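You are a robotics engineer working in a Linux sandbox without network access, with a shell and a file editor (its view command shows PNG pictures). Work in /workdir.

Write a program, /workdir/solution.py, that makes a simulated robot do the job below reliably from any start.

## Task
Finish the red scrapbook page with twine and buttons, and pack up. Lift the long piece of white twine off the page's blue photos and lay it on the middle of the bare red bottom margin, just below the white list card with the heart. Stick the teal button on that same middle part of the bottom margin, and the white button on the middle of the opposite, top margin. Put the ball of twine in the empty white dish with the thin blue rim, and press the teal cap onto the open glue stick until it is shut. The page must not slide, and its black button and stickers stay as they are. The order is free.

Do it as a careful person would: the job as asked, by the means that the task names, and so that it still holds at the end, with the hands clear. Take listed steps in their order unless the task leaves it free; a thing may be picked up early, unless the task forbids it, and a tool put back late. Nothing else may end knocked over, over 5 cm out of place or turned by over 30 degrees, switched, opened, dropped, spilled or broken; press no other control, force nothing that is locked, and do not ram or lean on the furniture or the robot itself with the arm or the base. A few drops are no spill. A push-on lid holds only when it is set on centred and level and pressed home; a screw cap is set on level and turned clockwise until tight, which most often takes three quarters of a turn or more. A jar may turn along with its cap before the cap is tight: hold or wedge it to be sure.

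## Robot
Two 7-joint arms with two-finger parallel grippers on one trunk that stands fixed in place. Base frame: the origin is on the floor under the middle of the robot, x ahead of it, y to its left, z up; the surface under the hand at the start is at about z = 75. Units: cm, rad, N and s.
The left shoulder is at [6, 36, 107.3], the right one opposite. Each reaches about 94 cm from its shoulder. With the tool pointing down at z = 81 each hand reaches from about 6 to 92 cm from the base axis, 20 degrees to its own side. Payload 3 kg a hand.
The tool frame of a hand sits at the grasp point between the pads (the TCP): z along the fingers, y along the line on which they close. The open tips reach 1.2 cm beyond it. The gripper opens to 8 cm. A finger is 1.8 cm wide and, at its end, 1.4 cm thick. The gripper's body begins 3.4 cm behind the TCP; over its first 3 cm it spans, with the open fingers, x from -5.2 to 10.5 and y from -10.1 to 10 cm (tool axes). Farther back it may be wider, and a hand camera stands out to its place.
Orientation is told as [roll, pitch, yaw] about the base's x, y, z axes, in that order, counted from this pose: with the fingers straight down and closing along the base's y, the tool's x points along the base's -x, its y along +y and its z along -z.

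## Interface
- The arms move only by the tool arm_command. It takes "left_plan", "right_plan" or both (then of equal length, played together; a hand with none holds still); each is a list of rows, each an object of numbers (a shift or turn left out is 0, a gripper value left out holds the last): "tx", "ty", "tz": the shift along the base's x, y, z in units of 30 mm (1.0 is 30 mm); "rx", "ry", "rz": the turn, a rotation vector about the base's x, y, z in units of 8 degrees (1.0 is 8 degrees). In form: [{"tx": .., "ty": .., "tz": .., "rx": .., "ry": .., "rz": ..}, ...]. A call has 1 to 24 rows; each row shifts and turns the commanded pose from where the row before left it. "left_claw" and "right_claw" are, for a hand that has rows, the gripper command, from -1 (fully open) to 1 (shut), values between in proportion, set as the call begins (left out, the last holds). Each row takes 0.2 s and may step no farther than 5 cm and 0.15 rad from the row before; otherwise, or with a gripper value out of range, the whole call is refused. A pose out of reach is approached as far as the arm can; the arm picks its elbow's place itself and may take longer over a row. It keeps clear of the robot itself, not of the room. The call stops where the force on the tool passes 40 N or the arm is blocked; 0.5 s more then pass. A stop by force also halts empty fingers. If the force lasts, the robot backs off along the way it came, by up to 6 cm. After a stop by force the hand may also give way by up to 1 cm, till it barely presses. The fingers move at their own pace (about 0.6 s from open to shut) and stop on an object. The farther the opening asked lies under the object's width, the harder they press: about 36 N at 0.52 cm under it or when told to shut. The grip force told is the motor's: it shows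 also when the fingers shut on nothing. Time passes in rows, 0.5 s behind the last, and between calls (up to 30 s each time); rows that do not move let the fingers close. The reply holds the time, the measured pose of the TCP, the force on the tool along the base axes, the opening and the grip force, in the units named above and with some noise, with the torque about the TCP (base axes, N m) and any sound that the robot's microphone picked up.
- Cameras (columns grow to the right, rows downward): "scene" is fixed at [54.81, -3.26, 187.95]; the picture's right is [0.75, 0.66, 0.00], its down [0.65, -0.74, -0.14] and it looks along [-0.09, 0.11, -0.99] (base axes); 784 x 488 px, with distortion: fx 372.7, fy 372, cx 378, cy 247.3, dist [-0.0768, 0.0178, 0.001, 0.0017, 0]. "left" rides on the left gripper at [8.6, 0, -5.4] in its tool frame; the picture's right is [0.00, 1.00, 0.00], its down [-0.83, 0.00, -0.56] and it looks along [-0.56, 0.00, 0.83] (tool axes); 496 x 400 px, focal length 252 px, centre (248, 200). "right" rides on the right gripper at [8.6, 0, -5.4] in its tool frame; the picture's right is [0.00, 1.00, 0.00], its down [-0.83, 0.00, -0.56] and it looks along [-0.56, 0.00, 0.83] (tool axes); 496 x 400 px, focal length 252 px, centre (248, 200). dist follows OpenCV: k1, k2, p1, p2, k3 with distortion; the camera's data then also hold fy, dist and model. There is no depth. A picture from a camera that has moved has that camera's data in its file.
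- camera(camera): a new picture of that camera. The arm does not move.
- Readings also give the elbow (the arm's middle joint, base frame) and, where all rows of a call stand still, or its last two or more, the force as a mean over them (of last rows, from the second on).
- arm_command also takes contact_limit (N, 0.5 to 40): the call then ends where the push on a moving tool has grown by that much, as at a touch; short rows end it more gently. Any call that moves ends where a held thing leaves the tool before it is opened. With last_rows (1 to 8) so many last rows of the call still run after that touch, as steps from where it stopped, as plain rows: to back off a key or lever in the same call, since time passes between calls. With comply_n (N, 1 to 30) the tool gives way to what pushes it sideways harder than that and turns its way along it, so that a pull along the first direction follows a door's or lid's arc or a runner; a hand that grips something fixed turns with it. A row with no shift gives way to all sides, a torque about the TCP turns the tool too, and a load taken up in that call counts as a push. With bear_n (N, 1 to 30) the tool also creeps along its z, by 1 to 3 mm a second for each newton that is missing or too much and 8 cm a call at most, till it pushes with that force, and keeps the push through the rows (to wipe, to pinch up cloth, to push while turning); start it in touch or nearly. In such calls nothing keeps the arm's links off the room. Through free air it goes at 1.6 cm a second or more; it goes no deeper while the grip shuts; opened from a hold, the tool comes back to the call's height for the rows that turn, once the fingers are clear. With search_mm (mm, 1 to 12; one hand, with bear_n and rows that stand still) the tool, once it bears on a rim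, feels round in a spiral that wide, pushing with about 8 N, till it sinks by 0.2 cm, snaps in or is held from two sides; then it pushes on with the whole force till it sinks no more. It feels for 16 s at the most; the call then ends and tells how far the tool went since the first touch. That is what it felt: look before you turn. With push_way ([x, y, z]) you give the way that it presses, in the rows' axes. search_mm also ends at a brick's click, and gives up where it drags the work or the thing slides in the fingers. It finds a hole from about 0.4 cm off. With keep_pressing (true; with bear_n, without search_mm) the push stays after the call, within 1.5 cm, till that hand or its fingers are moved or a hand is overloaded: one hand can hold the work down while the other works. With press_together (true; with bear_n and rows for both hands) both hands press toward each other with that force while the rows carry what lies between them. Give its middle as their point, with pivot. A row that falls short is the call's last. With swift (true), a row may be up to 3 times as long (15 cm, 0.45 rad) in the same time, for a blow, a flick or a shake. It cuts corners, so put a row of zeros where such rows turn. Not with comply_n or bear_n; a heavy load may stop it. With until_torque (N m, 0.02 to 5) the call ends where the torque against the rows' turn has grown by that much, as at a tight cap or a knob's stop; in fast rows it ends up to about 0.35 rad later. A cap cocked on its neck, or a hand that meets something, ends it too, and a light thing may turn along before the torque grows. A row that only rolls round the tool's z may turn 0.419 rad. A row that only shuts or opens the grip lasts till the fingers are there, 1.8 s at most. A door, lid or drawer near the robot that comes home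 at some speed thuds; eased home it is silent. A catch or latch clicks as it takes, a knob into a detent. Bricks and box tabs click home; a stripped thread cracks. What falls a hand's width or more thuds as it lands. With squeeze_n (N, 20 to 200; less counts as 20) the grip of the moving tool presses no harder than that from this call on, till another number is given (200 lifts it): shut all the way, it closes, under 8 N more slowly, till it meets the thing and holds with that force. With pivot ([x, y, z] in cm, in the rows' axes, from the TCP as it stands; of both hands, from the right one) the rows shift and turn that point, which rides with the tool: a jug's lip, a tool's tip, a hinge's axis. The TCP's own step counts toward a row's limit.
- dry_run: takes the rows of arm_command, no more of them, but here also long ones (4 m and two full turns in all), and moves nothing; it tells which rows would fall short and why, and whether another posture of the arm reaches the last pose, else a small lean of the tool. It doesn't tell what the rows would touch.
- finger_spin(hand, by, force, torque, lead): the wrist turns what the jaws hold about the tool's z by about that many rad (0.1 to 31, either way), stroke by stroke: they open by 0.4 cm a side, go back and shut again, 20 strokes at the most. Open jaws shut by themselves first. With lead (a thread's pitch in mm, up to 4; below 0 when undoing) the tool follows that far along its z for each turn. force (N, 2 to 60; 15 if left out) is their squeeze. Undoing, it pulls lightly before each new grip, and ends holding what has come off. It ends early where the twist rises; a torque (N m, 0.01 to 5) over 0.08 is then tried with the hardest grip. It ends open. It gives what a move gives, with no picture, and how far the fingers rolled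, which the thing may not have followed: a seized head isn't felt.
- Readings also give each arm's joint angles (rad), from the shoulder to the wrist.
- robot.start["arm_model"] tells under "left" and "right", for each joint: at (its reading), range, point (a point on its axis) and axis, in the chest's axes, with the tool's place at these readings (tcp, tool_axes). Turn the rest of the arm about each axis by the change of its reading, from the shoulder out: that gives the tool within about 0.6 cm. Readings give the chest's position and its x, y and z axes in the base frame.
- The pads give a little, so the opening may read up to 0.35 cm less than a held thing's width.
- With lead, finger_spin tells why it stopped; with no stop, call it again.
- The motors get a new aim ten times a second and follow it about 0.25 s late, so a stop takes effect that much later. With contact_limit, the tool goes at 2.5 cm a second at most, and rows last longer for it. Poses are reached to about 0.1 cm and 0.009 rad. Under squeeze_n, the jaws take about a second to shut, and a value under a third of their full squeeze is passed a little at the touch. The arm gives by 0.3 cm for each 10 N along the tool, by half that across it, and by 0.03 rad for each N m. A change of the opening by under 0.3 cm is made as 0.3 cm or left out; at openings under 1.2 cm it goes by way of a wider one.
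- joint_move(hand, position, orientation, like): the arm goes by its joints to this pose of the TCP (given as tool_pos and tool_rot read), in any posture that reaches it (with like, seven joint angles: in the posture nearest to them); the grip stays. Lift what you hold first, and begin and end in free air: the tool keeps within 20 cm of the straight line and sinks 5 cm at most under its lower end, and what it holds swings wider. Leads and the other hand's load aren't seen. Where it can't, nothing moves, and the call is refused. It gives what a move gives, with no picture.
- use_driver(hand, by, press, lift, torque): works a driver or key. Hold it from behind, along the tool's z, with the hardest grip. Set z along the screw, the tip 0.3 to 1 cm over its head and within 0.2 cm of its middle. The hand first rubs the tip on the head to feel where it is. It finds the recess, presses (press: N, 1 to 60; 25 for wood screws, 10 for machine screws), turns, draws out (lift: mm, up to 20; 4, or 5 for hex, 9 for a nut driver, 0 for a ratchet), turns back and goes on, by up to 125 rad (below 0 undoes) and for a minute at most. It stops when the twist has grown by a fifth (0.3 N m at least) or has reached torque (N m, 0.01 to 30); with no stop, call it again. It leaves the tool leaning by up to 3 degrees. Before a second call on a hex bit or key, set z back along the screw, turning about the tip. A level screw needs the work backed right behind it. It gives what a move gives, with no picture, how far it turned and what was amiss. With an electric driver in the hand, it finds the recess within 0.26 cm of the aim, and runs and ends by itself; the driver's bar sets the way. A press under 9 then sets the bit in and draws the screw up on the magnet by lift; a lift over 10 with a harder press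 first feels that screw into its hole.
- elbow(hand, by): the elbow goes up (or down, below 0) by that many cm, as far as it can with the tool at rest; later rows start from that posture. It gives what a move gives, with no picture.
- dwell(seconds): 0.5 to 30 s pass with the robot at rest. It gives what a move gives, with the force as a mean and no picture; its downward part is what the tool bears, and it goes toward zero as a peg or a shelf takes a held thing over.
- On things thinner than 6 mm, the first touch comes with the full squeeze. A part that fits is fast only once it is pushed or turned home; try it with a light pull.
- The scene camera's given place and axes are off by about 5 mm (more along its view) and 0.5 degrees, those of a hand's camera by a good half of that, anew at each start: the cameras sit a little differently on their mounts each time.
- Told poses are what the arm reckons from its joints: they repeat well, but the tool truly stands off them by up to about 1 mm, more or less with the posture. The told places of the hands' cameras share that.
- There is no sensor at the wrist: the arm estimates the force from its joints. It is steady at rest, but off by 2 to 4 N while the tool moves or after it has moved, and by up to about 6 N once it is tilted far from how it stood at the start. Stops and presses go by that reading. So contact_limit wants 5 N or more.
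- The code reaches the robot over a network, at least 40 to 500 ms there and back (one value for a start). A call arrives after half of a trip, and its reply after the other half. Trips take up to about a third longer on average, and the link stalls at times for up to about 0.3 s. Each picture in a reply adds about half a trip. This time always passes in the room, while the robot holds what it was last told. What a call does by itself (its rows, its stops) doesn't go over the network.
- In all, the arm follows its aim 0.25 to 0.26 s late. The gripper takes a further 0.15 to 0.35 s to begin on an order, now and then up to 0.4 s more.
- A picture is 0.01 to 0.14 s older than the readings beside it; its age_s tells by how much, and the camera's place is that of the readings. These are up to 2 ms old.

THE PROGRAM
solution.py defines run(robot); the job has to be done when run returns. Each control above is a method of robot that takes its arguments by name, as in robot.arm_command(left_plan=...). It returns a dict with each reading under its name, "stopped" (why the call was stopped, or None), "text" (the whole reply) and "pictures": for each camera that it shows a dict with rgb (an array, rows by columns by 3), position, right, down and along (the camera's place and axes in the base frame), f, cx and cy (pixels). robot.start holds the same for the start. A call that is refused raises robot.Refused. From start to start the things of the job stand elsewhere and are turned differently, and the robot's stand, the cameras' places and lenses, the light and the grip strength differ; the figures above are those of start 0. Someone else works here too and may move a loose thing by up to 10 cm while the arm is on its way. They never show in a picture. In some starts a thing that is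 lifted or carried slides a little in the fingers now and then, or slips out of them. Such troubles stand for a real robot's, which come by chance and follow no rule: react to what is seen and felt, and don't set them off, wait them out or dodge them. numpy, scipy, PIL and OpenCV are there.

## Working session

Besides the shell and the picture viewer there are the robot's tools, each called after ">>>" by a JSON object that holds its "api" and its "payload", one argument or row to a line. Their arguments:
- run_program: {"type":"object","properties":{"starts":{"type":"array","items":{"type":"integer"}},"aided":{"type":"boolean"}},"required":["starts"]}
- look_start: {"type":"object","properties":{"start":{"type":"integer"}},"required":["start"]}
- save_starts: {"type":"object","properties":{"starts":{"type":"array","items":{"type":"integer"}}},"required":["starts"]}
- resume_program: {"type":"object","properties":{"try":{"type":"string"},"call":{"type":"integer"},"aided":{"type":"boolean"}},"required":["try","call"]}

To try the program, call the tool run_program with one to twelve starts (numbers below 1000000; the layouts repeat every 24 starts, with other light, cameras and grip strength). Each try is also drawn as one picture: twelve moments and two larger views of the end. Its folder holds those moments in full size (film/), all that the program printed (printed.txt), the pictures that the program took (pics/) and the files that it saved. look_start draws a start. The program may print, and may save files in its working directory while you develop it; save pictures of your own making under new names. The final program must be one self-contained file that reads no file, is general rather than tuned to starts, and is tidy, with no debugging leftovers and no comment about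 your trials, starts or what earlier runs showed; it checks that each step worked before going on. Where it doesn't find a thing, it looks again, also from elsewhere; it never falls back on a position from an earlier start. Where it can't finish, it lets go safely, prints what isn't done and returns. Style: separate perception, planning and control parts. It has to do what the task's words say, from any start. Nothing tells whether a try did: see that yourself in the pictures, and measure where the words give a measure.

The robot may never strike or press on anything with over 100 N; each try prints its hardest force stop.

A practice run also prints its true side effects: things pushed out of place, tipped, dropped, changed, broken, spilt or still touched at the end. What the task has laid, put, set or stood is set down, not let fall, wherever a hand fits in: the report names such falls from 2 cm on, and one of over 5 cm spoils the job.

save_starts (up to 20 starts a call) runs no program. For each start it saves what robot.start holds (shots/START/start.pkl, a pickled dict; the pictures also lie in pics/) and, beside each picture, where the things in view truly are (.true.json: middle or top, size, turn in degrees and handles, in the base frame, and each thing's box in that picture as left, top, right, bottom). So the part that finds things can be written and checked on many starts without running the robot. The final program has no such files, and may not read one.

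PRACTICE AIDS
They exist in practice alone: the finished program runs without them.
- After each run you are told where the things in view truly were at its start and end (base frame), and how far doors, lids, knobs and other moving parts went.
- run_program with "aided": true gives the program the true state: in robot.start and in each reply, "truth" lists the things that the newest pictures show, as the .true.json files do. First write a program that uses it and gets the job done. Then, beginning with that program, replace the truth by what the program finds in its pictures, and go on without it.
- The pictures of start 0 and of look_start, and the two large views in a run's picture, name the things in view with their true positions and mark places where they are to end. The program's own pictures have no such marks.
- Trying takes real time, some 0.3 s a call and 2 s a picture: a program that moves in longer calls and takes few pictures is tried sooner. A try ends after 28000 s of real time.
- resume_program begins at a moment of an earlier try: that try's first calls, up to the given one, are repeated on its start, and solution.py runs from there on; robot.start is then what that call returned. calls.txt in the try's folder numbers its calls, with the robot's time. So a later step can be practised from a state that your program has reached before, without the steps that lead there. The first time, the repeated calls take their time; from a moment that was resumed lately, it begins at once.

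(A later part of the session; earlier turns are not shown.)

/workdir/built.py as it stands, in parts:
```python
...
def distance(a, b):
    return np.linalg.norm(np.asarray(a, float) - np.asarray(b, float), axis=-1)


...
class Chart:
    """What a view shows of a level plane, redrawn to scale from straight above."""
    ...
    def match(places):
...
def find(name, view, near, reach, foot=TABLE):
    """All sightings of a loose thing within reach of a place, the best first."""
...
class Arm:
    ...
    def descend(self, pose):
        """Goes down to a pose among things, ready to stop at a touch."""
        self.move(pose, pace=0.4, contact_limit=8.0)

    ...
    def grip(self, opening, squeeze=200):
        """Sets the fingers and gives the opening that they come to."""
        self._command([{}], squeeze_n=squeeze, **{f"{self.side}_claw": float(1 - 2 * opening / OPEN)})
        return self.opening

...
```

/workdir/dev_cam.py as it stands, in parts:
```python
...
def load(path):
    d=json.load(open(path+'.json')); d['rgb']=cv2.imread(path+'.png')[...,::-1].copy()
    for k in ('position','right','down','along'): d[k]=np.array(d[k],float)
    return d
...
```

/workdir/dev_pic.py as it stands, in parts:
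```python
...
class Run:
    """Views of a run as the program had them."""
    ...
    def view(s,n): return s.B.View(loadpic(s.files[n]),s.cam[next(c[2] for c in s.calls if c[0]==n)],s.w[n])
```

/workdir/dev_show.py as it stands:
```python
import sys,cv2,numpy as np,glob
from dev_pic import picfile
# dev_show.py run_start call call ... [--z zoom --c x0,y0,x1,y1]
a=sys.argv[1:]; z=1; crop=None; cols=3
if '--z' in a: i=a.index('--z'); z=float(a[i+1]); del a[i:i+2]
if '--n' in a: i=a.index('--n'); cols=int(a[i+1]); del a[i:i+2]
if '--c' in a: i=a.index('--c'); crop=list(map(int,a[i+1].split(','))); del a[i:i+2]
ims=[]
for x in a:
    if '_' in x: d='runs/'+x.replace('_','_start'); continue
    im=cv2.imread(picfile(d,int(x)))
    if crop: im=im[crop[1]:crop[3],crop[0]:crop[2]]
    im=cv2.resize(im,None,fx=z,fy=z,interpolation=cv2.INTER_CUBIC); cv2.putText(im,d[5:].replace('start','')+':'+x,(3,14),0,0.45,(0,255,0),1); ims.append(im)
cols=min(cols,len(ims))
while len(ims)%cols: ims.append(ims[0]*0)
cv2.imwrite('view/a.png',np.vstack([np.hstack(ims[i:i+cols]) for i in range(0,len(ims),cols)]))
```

```bash
cd /workdir && cat dev_pic.py; cat > /tmp/st.py <<'E'
import sys,re,glob; sys.path.insert(0,'/workdir')
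import built as B, numpy as np
from dev_pic import Run
np.set_printoptions(precision=2,suppress=True,linewidth=200)
r=Run('025_121')
for l in open('runs/025_start121/log.txt'):
    m=re.match(r'(\d+) (\S+) cam',l)
    if m and int(m[1])<81 and ('survey' in m[2] or 'search' in m[2]):
        v=r.view(int(m[1]))
        print(m[1],v.origin,[(s.xy,round(s.score,2)) for s in B.find('stick',v,v.origin[:2],28)])
E
python /tmp/st.py
```

```text
import glob,re,os,json,cv2,numpy as np
def camcalls(d): return [(int(m[1]),m[2],m[3],l) for l in open(d+'/log.txt') if (m:=re.match(r'(\d+) (\S*) cam (\w)',l))]
def picfiles(d): return sorted((f for f in glob.glob(d+'/pics/*.png') if not os.path.basename(f).startswith('000_')),key=lambda f:int(os.path.basename(f).split('_')[0]))
def picfile(d,n): return picfiles(d)[[c[0] for c in camcalls(d)].index(n)]
def loadpic(f):
    p=json.load(open(f[:-4]+'.json')); p['rgb']=cv2.imread(f)[...,::-1].copy(); return p
def offset(d,side):
    known={'runs/019_start49':{'l':(0,-0.01,-0.02),'r':(0.02,0.11,0.01)},'runs/017_start0':{'l':(-0.06,0,-0.02),'r':(0.1,0.01,0.01)}}
    for l in open(d+'/log.txt'):
        if l.startswith('offset '+side): return np.array(l.split()[2:],float)
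    return np.array(known.get(d,{}).get(side,(0,0,0)),float)
class Run:
    """Views of a run as the program had them."""
    def __init__(s,d):
        import built as B
        s.d=d=d if d.startswith(('runs','data')) else 'runs/'+d.replace('_','_start'); s.calls=camcalls(d); s.files=dict(zip([c[0] for c in s.calls],picfiles(d))); s.cam={}; s.B=B
        for side in sorted({c[2] for c in s.calls}):
            s.cam[side]=B.HandCamera(offset(d,side)); s.cam[side].calibrate([loadpic(s.files[c[0]]) for c in s.calls if c[2]==side][:4])
        s.w={}; w=8.0; s.truth={}; tr={}
        for l in open(d+'/log.txt'):
            if m:=re.match(r'(\d+) .* arm .* w([\d.-]+) g',l): w=float(m[2])
            elif m:=re.match(r'(\d+) \S* cam',l):
                s.w[int(m[1])]=w; tr={**tr,**{k:np.array(json.loads(v)) for k,v in re.findall(r'(\w+):(\[[^\]]*\])',l)}}; s.truth[int(m[1])]=tr
    def where(s,pat): return [c[0] for c in s.calls if re.search(pat,c[1])]
    def view(s,n): return s.B.View(loadpic(s.files[n]),s.cam[next(c[2] for c in s.calls if c[0]==n)],s.w[n])
5 [ 40.39  45.47 104.98] []
7 [ 56.49  45.18 104.97] []
9 [ 56.2   17.12 105.01] [(array([43.2 ,  1.73]), 0.6)]
11 [ 40.04  16.59 104.99] []
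15 [ 39.93  -6.47 104.82] [(array([ 61.49, -13.74]), 0.62)]
17 [ 56.18  -6.91 104.89] [(array([43.19, -2.48]), 0.55)]
19 [ 56.48 -31.84 104.86] []
21 [ 40.48 -31.62 104.81] [(array([ 38.35, -34.81]), 0.61)]
48 [ 59.44 -12.94 100.8 ] [(array([44.52, -3.96]), 0.6)]
50 [ 64.43  -4.59 100.85] []
52 [ 65.6  -18.94 100.89] []
56 [ 42.18  -2.56 100.85] []
58 [ 48.48   4.99 100.8 ] []
60 [ 49.33 -10.01 100.87] []
64 [ 40.38  45.43 104.97] []
66 [ 56.46  45.33 104.96] []
68 [ 56.18  17.09 105.03] [(array([43.19,  1.73]), 0.61)]
70 [ 40.14  16.68 105.  ] []
74 [ 39.9   -6.41 104.83] [(array([ 61.51, -13.69]), 0.61)]
76 [ 56.17  -6.93 104.84] []
78 [ 56.51 -31.78 104.91] []
80 [ 40.42 -31.8  104.76] [(array([ 38.33, -34.81]), 0.6)]
```

```bash
cd /workdir && python dev_show.py 025_121 9 15 19 21 --n 2
```

```text
(no output)
```

View /workdir/view/a.png

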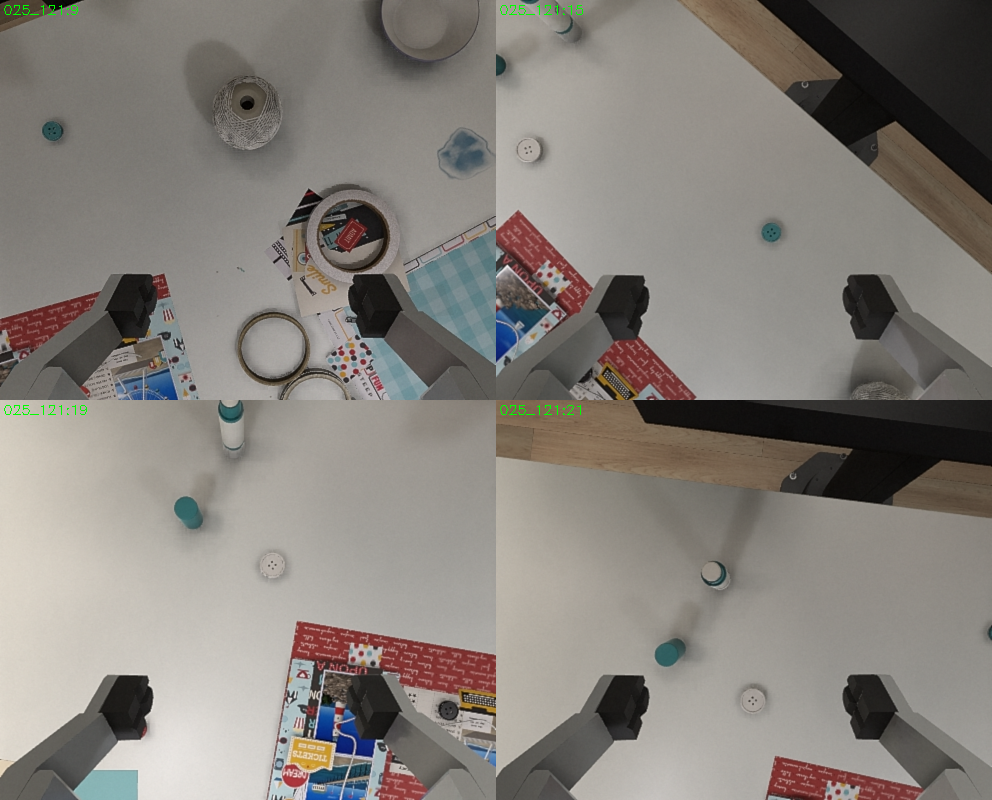

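```bash
cd /workdir && cat > /tmp/sv.py <<'E'
import sys,re,glob,pickle; sys.path.insert(0,'/workdir')
import built as B, numpy as np
from dev_pic import Run
from multiprocessing import Pool
np.set_printoptions(precision=2,suppress=True,linewidth=200)
N={'ball':'ball','dish':'dish','stick':'stick','cap':'cap','teal':'teal button','white':'white button'}
def one(d):
    r=Run(d); out=[]
    calls=[c[0] for c in r.calls if c[1].startswith('survey')]
    T=r.truth[calls[-1]]
    for k,n in N.items():
        if k not in T: continue
        for c in calls:
            v=r.view(c)
            for s in B.find(n,v,v.origin[:2],28): out.append((d,k,c,s.score,B.distance(s.xy,T[k][:2])<1.2,s.xy,B.distance(s.xy,v.origin[:2])))
        out.append((d,k,None,0,True,T[k][:2],0))
    return out
if __name__=='__main__':
    D=[d for p in sys.argv[1:] for d in sorted(glob.glob(f'runs/{p}_start*'))]
    R=[x for o in Pool(6).map(one,D) for x in o]; pickle.dump(R,open('/tmp/sv.pkl','wb'))
    for k in N:
        best=[(round(max(x[3] for x in R if x[0]==d and x[1]==k and x[4]),2),d[5:]) for d in D if any(x[0]==d and x[1]==k for x in R)]
        print(k,'lowest best true',sorted(best)[:6])
        print('   false',sorted([(round(x[3],2),x[0][5:],tuple(x[5].round().astype(int).tolist())) for x in R if x[1]==k and not x[4]])[::-1][:6])
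        P=np.array([x[5] for x in R if x[1]==k and x[2] is None]); print('   range',P.min(0),P.max(0))
E
nproc; time python /tmp/sv.py 023 024 025
```

```text
2
ball lowest best true [(np.float64(0.77), '025_start114'), (np.float64(0.85), '024_start114'), (np.float64(0.86), '023_start98'), (np.float64(0.88), '024_start116'), (np.float64(0.89), '023_start106'), (np.float64(0.9), '024_start112')]
   false []
   range [26.8 -5.4] [47.7 38.4]
dish lowest best true [(1.0, '023_start100'), (1.0, '023_start101'), (1.0, '023_start102'), (1.0, '023_start103'), (1.0, '023_start104'), (1.0, '023_start105')]
   false []
   range [26.7 16.8] [44.1 57.7]
stick lowest best true [(0.61, '025_start121'), (0.77, '023_start105'), (0.8, '023_start107'), (0.81, '024_start116'), (0.81, '024_start117'), (0.82, '023_start96')]
   false [(0.82, '025_start123', (40, 6)), (0.8, '023_start99', (40, 6)), (0.74, '025_start125', (35, 13)), (0.74, '023_start101', (35, 13)), (0.7, '025_start112', (60, 6)), (0.7, '025_start112', (36, 9))]
   range [ 25.9 -34.8] [ 45.4 -12.7]
cap lowest best true [(0.82, '023_start96'), (0.84, '024_start119'), (0.86, '024_start114'), (0.86, '025_start123'), (0.86, '025_start125'), (0.86, '025_start126')]
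   false [(0.64, '023_start104', (44, 3)), (0.57, '025_start121', (41, -2)), (0.57, '025_start115', (73, -25)), (0.57, '023_start97', (40, -2)), (0.56, '025_start120', (41, 13)), (0.56, '024_start115', (73, -25))]
   range [ 42. -39.] [ 47. -19.]
teal lowest best true [(0.72, '025_start126'), (0.78, '023_start105'), (0.78, '025_start124'), (0.78, '025_start125'), (0.79, '024_start109'), (0.83, '023_start101')]
   false []
   range [24.7 -8.6] [45.  19.9]
white lowest best true [(0.96, '024_start111'), (0.96, '024_start115'), (0.97, '023_start102'), (0.98, '024_start119'), (0.98, '025_start126'), (0.99, '023_start97')]
   false [(0.97, '025_start114', (61, 4)), (0.92, '025_start122', (61, 3)), (0.9, '024_start119', (61, 3)), (0.87, '025_start124', (61, 3)), (0.87, '023_start106', (61, 3)), (0.86, '023_start100', (61, 3))]
   range [ 26.9 -29.2] [51.8  8.5]
real	4m40.314s
user	9m2.147s
sys	0m9.592s
```

```bash
cd /workdir && python - <<'E'
import pickle,numpy as np,cv2,built as B
from dev_pic import Run
R=pickle.load(open('/tmp/sv.pkl','rb'))
for k in('white','stick','cap','teal','ball'):
    rows=[]
    for d in sorted({x[0] for x in R}):
        S=[x for x in R if x[0]==d and x[1]==k and x[2] is not None]
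        if not S: continue
        P=np.array([x[5] for x in S]); sup=((B.distance(P[:,None],P[None])<1.5)*np.array([x[3] for x in S])**4).sum(1); t=np.array([x[4] for x in S])
        rows.append((round(sup[t].max()-(sup[~t].max() if (~t).any() else 0),2),int(t.sum()),d[5:]))
    print(k,[(float(a),b,c) for a,b,c in sorted(rows)[:6]])
F=sorted([x for x in R if x[1]=='white' and not x[4]],key=lambda x:-x[3])
print([(x[0][5:],x[2],round(x[3],2),x[5].round(1).tolist(),round(x[6])) for x in F[:14]],len(F))
tiles=[]
for x in F[:5]:
    v=Run(x[0]).view(x[2]); c=B.Chart(v,x[5],4,75.5,25); tiles.append(np.uint8(np.clip(c.colour*150,0,255)))
cv2.imwrite('view/a.png',np.hstack(tiles)[...,::-1])
E
```

```text
white [(1.4, 3, '025_start114'), (1.51, 2, '024_start117'), (1.65, 2, '024_start110'), (1.87, 3, '023_start98'), (1.87, 3, '024_start114'), (1.87, 3, '025_start120')]
stick [(-0.01, 1, '025_start121'), (0.26, 1, '023_start105'), (0.28, 1, '024_start117'), (0.29, 1, '023_start107'), (0.29, 1, '024_start116'), (0.35, 1, '024_start118')]
cap [(1.12, 2, '025_start121'), (1.37, 3, '023_start96'), (1.38, 2, '023_start97'), (1.44, 3, '024_start119'), (1.45, 3, '025_start123'), (1.52, 3, '025_start126')]
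teal [(0.55, 3, '025_start124'), (0.58, 3, '025_start126'), (0.59, 2, '023_start105'), (0.6, 2, '025_start125'), (0.77, 2, '024_start119'), (0.79, 1, '025_start127')]
ball [(0.35, 1, '025_start114'), (0.52, 1, '024_start114'), (0.6, 1, '024_start116'), (0.93, 2, '025_start125'), (0.95, 2, '023_start98'), (0.97, 2, '023_start106')]
[('025_start114', 15, 0.97, [60.7, 3.5], 23), ('025_start122', 15, 0.92, [60.8, 3.3], 23), ('024_start119', 15, 0.9, [60.9, 3.2], 23), ('023_start106', 15, 0.87, [60.8, 3.2], 23), ('025_start124', 15, 0.87, [60.8, 3.3], 23), ('023_start100', 15, 0.86, [60.9, 3.4], 24), ('025_start120', 15, 0.85, [60.8, 3.3], 23), ('023_start99', 15, 0.84, [60.9, 3.3], 23), ('025_start123', 15, 0.82, [60.9, 3.3], 23), ('023_start105', 15, 0.81, [60.8, 3.2], 23), ('023_start98', 15, 0.8, [61.0, 3.3], 23), ('023_start103', 15, 0.79, [60.8, 3.1], 23), ('025_start126', 15, 0.79, [60.8, 3.3], 23), ('024_start114', 15, 0.7, [60.7, 3.5], 23)] 60
```

View /workdir/view/a.png

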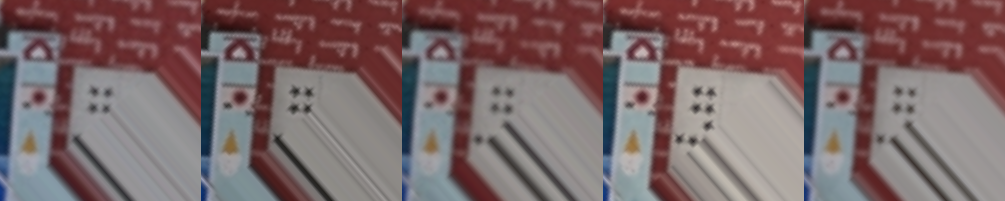

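```bash
cd /workdir && for r in 025_start124 025_start126; do echo == $r; grep -n "stick_button" -A1 runs/$r/log.txt | grep -v "^--" | sed -E 's/^[0-9]+[:-]//; s/stick_button\///; s/lay_button\///; s/\{twine.*(teal:[^]]*\]).*/\1/; s/ q\[[^]]*\]//; s/squeeze_n/sq/; s/contact_limit/cl/' | cut -c1-190 | head -58 | grep -v "dry\|search\|most_ag"; done
```

```text
== 025_start124
95 approach/choose_transfer/travel arm r18  t218.0 p[36.35 11.39 81.22] F[ 1.2 -0.5 -1.7] w7.99 g0.0
97 approach/grip arm r1 {'sq': 200, 'right_claw': 0.0} t219.5 p[36.36 11.38 81.22] F[ 1.2 -0.4 -1.7] w3.99 g0.1
98 approach/look cam r  teal:[36.3,11.3,75.3]
   find teal button [36.34 11.2 ] 0.80
99 approach/travel arm r3  t221.2 p[36.39 11.22 81.38] F[ 0.4 -0.7 -2.4] w3.99 g0.1
100 approach/look cam r  teal:[36.3,11.3,75.3]
   find teal button [36.31 11.16] 0.79
101 pick_up/descend arm r13 {'cl': 8.0} t224.9 p[36.31 11.14 77.3 ] F[-1.8 -0.3  2.1] w3.99 g0.1
102 pick_up/lower_to_touch arm r24 {'cl': 5.0} t229.4 p[36.3  11.11 76.23] F[-1.2  0.4  1.3] w3.99 g0.0 STOP stopped in row 19 (right hand): the force on the tool changed by as much as was a
103 pick_up/back_off arm r3  t230.7 p[36.31 11.11 76.32] F[-0.2  0.2  0.7] w3.99 g0.1
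104 pick_up/grip arm r1 {'sq': 25, 'right_claw': 1.0} t232.1 p[36.31 11.11 76.31] F[-0.2  0.2  0.6] w0.0 g16.8
105 withdraw/grip arm r1 {'sq': 200, 'right_claw': 0.75} t233.2 p[36.31 11.11 76.31] F[-0.2  0.2  0.6] w0.99 g0.0
108 approach/choose_transfer/travel arm r23  t248.9 p[36.33 11.18 81.28] F[-0.1 -0.4  0.1] w0.99 g0.2
110 approach/grip arm r1 {'sq': 200, 'right_claw': 0.0} t250.5 p[36.35 11.16 81.29] F[-0.1  0.3 -0.3] w3.99 g0.1
111 approach/look cam r  teal:[42.9,17.2,75.3]
   find teal button 
119 approach/choose_transfer/use/rest/go_to_rest/travel arm l19  t271.8 p[ 37.94  50.   108.34] F[ 0.9  0.1 -1.1] w7.95 g0.1
120 approach/choose_transfer/travel arm r24  t277.3 p[42.94 17.27 81.26] F[-0.2 -1.   0. ] w3.99 g0.1
121 approach/choose_transfer/travel arm r1  t278.2 p[42.95 17.26 81.28] F[-0.1 -0.9  0.3] w3.99 g0.1
123 approach/grip arm r1 {'sq': 200, 'right_claw': 0.0} t279.3 p[42.95 17.26 81.28] F[-0.1 -0.8  0.3] w3.99 g0.1
124 approach/look cam r  teal:[42.9,17.2,75.3]
   find teal button [42.92 17.1 ] 0.86
125 approach/travel arm r3  t280.9 p[43.   17.06 81.26] F[-1.4 -1.2  0.2] w3.99 g0.1
126 approach/look cam r  teal:[42.9,17.2,75.3]
   find teal button [42.96 17.08] 0.81
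127 pick_up/descend arm r12 {'cl': 8.0} t284.4 p[42.97 17.08 77.28] F[ 0.  -0.8  0.9] w3.99 g0.0
128 pick_up/lower_to_touch arm r23 {'cl': 5.0} t289.0 p[42.95 17.08 76.23] F[-0.6 -0.5  1.4] w3.99 g0.0 STOP stopped in row 19 (right hand): the force on the tool changed by as much as was a
129 pick_up/back_off arm r3  t290.3 p[42.96 17.07 76.32] F[-0.8  0.1  0.9] w3.99 g0.0
130 pick_up/grip arm r1 {'sq': 25, 'right_claw': 1.0} t291.6 p[42.97 17.06 76.32] F[0.2 0.  0.5] w2.18 g21.2
131 pick_up/carry arm r5  t293.3 p[42.94 17.02 78.2 ] F[0.6 0.9 0.3] w2.18 g21.1
132 pick_up/carry arm r14  t295.6 p[53.35  7.5  78.31] F[-0.6  0.  -0.4] w0.0 g16.3 STOP stopped in row 9 (right hand): the held thing left the tool; the commanded pose is now the measured o
133 withdraw/grip arm r1 {'sq': 200, 'right_claw': 0.75} t297.0 p[53.37  7.52 78.34] F[-2.1 -0.5 -0.3] w0.99 g0.1
136 approach/choose_transfer/travel arm l18  t310.8 p[53.36  7.45 81.29] F[-0.1  0.  -0.8] w7.95 g0.0
138 approach/grip arm l1 {'sq': 200, 'left_claw': 0.0} t312.4 p[53.36  7.46 81.3 ] F[-0.1  0.  -0.8] w3.96 g0.1
139 approach/look cam l  teal:[50.6,10.7,75.3]
   find teal button 
147 approach/choose_transfer/travel arm l14  t328.2 p[50.59 10.73 81.29] F[-0.2  0.5 -0.3] w7.95 g0.0
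149 approach/grip arm l1 {'sq': 200, 'left_claw': 0.0} t329.9 p[50.58 10.74 81.29] F[-0.2  0.5 -0.3] w3.96 g0.0
== 025_start126
94 approach/choose_transfer/travel arm r22  t229.0 p[41.3  10.52 81.26] F[-1.5  0.  -1.1] w8.0 g0.0
96 approach/grip arm r1 {'sq': 200, 'right_claw': 0.0} t230.8 p[41.3  10.51 81.25] F[-1.5  0.1 -1.1] w4.0 g0.1
97 approach/look cam r  teal:[41.3,10.5,75.3]
   find teal button [41.33 10.38] 0.78
98 approach/travel arm r3  t232.7 p[41.34 10.38 81.24] F[-1.3  0.5 -1. ] w4.0 g0.0
99 approach/look cam r  teal:[41.3,10.5,75.3]
   find teal button [41.34 10.41] 0.86
100 pick_up/descend arm r12 {'cl': 8.0} t236.4 p[41.31 10.32 77.24] F[-0.5  0.   0.2] w4.0 g0.0
101 pick_up/lower_to_touch arm r23 {'cl': 5.0} t241.1 p[41.36 10.35 76.24] F[-0.3 -0.5  0.5] w4.0 g0.0 STOP stopped in row 19 (right hand): the force on the tool changed by as much as was as
102 pick_up/back_off arm r3  t242.5 p[41.36 10.34 76.33] F[-0.2 -0.7 -0.2] w4.0 g0.0
103 pick_up/grip arm r1 {'sq': 25, 'right_claw': 1.0} t244.3 p[41.36 10.34 76.33] F[-0.2 -0.7 -0.2] w2.17 g22.5
104 pick_up/carry arm r5  t246.1 p[41.33 10.33 78.25] F[-0.2 -0.3 -1.3] w2.17 g23.4
105 pick_up/carry arm r14  t249.4 p[56.33  4.96 78.25] F[-1.3 -0.9 -1.2] w0.0 g0.1 STOP stopped in row 12 (right hand): the held thing left the tool; the commanded pose is now the measured o
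106 withdraw/grip arm r1 {'sq': 200, 'right_claw': 0.75} t250.8 p[56.34  4.97 78.27] F[-1.2 -0.7 -0.8] w0.99 g0.0
109 approach/choose_transfer/travel arm l19  t265.1 p[56.23  4.94 81.33] F[0.2 3.  2.3] w7.97 g0.1
111 approach/grip arm l1 {'sq': 200, 'left_claw': 0.0} t266.9 p[56.24  4.96 81.35] F[0.1 3.1 2.3] w3.97 g0.0
112 approach/look cam l  teal:[54.5,6.1,75.3]
   find teal button 
120 approach/choose_transfer/travel arm l17  t284.6 p[54.42  6.17 81.26] F[-0.8  3.4  1.7] w7.97 g0.0
122 approach/grip arm l1 {'sq': 200, 'left_claw': 0.0} t286.5 p[54.42  6.18 81.27] F[-0.9  3.4  1.7] w3.97 g0.1
123 approach/look cam l  teal:[54.5,6.1,75.3]
   find teal button [54.29  6.25] 1.00
124 approach/travel arm l3  t288.5 p[54.27  6.24 81.27] F[-1.4  3.9  0.8] w3.97 g0.1
125 approach/look cam l  teal:[54.5,6.1,75.3]
   find teal button [54.27  6.24] 1.00
126 pick_up/descend arm l12 {'cl': 8.0} t292.2 p[54.28  6.29 77.33] F[ 1.   1.9 -0.4] w3.97 g0.0
127 pick_up/lower_to_touch arm l24 {'cl': 5.0} t296.9 p[54.29  6.25 76.29] F[0.4 1.5 0.1] w3.97 g0.1 STOP stopped in row 19 (left hand): the force on the tool changed by as much as was asked
128 pick_up/back_off arm l3  t298.4 p[54.3   6.26 76.3 ] F[ 0.4  1.4 -0.2] w3.97 g0.1
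129 pick_up/grip arm l1 {'sq': 25, 'left_claw': 1.0} t300.4 p[54.3   6.28 76.32] F[ 0.6  0.9 -0.7] w2.2 g22.1
130 pick_up/carry arm l5  t302.2 p[54.3   6.32 78.26] F[-0.2  0.  -0.1] w2.2 g22.9
131 pick_up/carry arm l6  t304.2 p[57.32  4.41 78.29] F[-1.7  2.3  2. ] w2.2 g23.6
132 set_down/lower_to_touch arm l24 {'cl': 5.0} t309.9 p[57.35  4.39 76.62] F[-2.3  1.7  2.2] w2.2 g23.1
133 set_down/lower_to_touch arm l19 {'cl': 5.0} t312.4 p[57.34  4.39 76.29] F[-2.7  1.4  3.3] w2.2 g22.6 STOP stopped in row 9 (left hand): the force on the tool changed by as much as was as
134 let_go/grip arm l1 {'sq': 200, 'left_claw': 0.2} t313.8 p[57.35  4.38 76.3 ] F[-2.6  1.3  2.9] w3.19 g0.0
135 let_go/back_off arm l10  t316.7 p[57.31  4.43 81.24] F[-0.9  2.1 -1.3] w3.19 g0.0
136 button_lies_on/travel arm l3  t318.1 p[57.36  4.51 81.34] F[-1.1  1.7 -1. ] w3.19 g0.0
137 button_lies_on/grip arm l1 {'sq': 200, 'left_claw': 0.0} t319.5 p[57.35  4.5  81.34] F[-1.1  1.9 -0.6] w4.0 g0.0
138 button_lies_on/look cam l  teal:[57.5,4.3,75.3]
   find teal button [57.3   4.38] 1.00
139 grip arm l1 {'sq': 200, 'left_claw': 1.0} t321.6 p[57.35  4.5  81.34] F[-1.2  1.9 -0.7] w0.0 g25.5
140 descend arm l11 {'cl': 8.0} t324.7 p[57.3   4.37 77.86] F[-0.8  1.4  1.4] w0.0 g25.5
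141 lower_to_touch arm l24 {'cl': 5.0} t329.7 p[57.34  4.37 76.74] F[-0.9  0.7  1.2] w0.0 g25.6 STOP stopped in row 21 (left hand): the force on the tool changed by as much as was asked; the
142 press arm l8 {'bear_n': 10.0} t332.1 p[57.36  4.35 76.74] F[-0.4  1.4  8.6] w0.0 g26.0
143 back_off arm l8  t334.6 p[57.27  4.39 80.31] F[-0.2 -0.5  0.5] w0.0 g25.5
144 button_is_stuck/button_lies_on/travel arm l4  t336.2 p[57.36  4.47 81.33] F[0.3 1.  0.9] w0.0 g26.0
147 approach/choose_transfer/use/rest/go_to_rest/travel arm l19  t343.2 p[ 37.95  50.   108.24] F[-0.4  2.3  0.7] w4.0 g0.1
148 approach/choose_transfer/travel arm r20  t348.0 p[46.25  3.7  81.58] F[ 0.3  0.5 -1.5] w0.99 g0.1
```

```bash
cd /workdir && for f in runs/02[0345]_start*/log.txt; do grep -B2 "held thing left" $f | grep " arm " | sed -E "s/ F\[[^]]*\]//; s/ q\[[^]]*\]//; s/STOP stopped in//; s/\(.* hand\).*//; s/\{[^}]*\}//; s/^/${f:5:12} /" | cut -c1-150; done; ls runs | wc -l
```

```text
024_start108 40 pack_ball/pick_up/grip arm l1  t79.4 p[36.8  11.76 79.1 ] w6.23 g17.2
024_start108 41 pack_ball/pick_up/carry arm l8  t82.3 p[36.76 11.68 82.99] w6.16 g19.8
024_start108 42 pack_ball/pick_up/carry arm l24  t85.0 p[38.27 30.48 83.08] w2.55 g0.1  row 11 
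024_start110 32 pack_ball/pick_up/grip arm l1  t75.9 p[37.51 19.06 79.14] w6.09 g20.8
024_start110 33 pack_ball/pick_up/carry arm l8  t78.3 p[37.45 19.03 83.09] w6.03 g19.8
024_start110 34 pack_ball/pick_up/carry arm l21  t81.0 p[44.52 36.25 83.09] w2.37 g0.0  row 11 
024_start113 160 stick_button/lay_button/pick_up/carry arm l5  t332.2 p[44.   -8.57 78.57] w2.86 g25.9
024_start113 161 stick_button/lay_button/pick_up/carry arm l24  t337.6 p[82.56  4.77 78.57] w2.29 g0.1
024_start113 162 stick_button/lay_button/pick_up/carry arm l2  t338.0 p[82.63  4.71 78.55] w0.0 g20.0  row 1 
024_start115 163 stick_button/lay_button/pick_up/grip arm l1  t352.8 p[ 47.15 -12.    76.55] w2.87 g23.8
024_start115 164 stick_button/lay_button/pick_up/carry arm l5  t354.4 p[ 47.09 -11.97  78.56] w2.87 g24.2
024_start115 165 stick_button/lay_button/pick_up/carry arm l24  t357.3 p[61.09 -6.89 78.56] w1.06 g0.0  row 11 
025_start123 40 pack_ball/pick_up/grip arm l1  t92.7 p[41.24 29.03 79.09] w6.22 g20.6
025_start123 41 pack_ball/pick_up/carry arm l8  t95.2 p[41.37 29.01 83.09] w6.16 g18.8
025_start123 42 pack_ball/pick_up/carry arm l17  t97.1 p[39.35 22.83 83.18] w4.0 g0.1  row 4 
025_start124 130 stick_button/lay_button/pick_up/grip arm r1  t291.6 p[42.97 17.06 76.32] w2.18 g21.2
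025_start124 131 stick_button/lay_button/pick_up/carry arm r5  t293.3 p[42.94 17.02 78.2 ] w2.18 g21.1
025_start124 132 stick_button/lay_button/pick_up/carry arm r14  t295.6 p[53.35  7.5  78.31] w0.0 g16.3  row 9 
025_start126 103 stick_button/lay_button/pick_up/grip arm r1  t244.3 p[41.36 10.34 76.33] w2.17 g22.5
025_start126 104 stick_button/lay_button/pick_up/carry arm r5  t246.1 p[41.33 10.33 78.25] w2.17 g23.4
025_start126 105 stick_button/lay_button/pick_up/carry arm r14  t249.4 p[56.33  4.96 78.25] w0.0 g0.1  row 12 
109sed: -e expression #1, char 107: unknown option to 's'
sed: -e expression #1, char 107: unknown option to 's'
sed: -e expression #1, char 107: unknown option to 's'
sed: -e expression #1, char 107: unknown option to 's'
sed: -e expression #1, char 107: unknown option to 's'
sed: -e expression #1, char 107: unknown option to 's'
sed: -e expression #1, char 107: unknown option to 's'
sed: -e expression #1, char 107: unknown option to 's'
sed: -e expression #1, char 107: unknown option to 's'
sed: -e expression #1, char 107: unknown option to 's'
sed: -e expression #1, char 107: unknown option to 's'
sed: -e expression #1, char 107: unknown option to 's'
sed: -e expression #1, char 107: unknown option to 's'
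sed: -e expression #1, char 107: unknown option to 's'
sed: -e expression #1, char 107: unknown option to 's'
sed: -e expression #1, char 107: unknown option to 's'
```

```bash
cd /workdir && for s in 108 112 114 115 120 121 122 123 124 125 126 127; do echo -n "$s: "; grep -h "twine_is_tidy" runs/025_start$s/log.txt | awk '{printf "%s %s %s%s | ",$2,$4,$6" "$7,$8}'; grep -c "slide_cap_on/lower" runs/025_start$s/log.txt; done; python dev_charts.py $(for s in 108 112 114 115 120 121 122 123 124 125 126 127; do echo 025_$s:-1; done)
```

```text
108: True 0.94 [-0.07 0.74] | 3
112: True 0.84 [-0.25 0.83] | 3
114: True 0.91 [-0.7 0.44] | 2
115: True 0.91 [-0.32 0.4] | 2
120: True 0.92 [-0.11 0.35] | 3
121: True 0.91 [-0.73 1.16] | 3
122: True 0.91 [-0.81 0.6] | 3
123: True 0.94 [-0.37 0.7] | 3
124: True 0.95 [-0.12 0.98] | 2
125: True 0.94 [-0.09 0.59] | 2
126: True 0.69 [0.01 0.34] | 3
127: True 0.95 [-0.13 0.76] | 3
025_108 3 offset l -0.010 0.010 -0.020
025_112 3 offset l -0.029 -0.057 -0.033
025_114 3 offset l -0.050 -0.010 0.000
025_115 3 offset l -0.041 0.000 -0.007
025_120 3 offset l -0.040 0.000 0.000
025_121 3 offset l -0.060 -0.020 -0.010
025_122 3 offset l -0.050 -0.037 -0.010
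025_123 3 offset l -0.040 -0.020 0.000
025_124 3 offset l -0.040 -0.010 -0.020
025_125 3 offset l -0.010 -0.003 0.000
025_126 3 offset l 0.004 0.020 0.024
025_127 3 offset l -0.010 -0.014 -0.020
```

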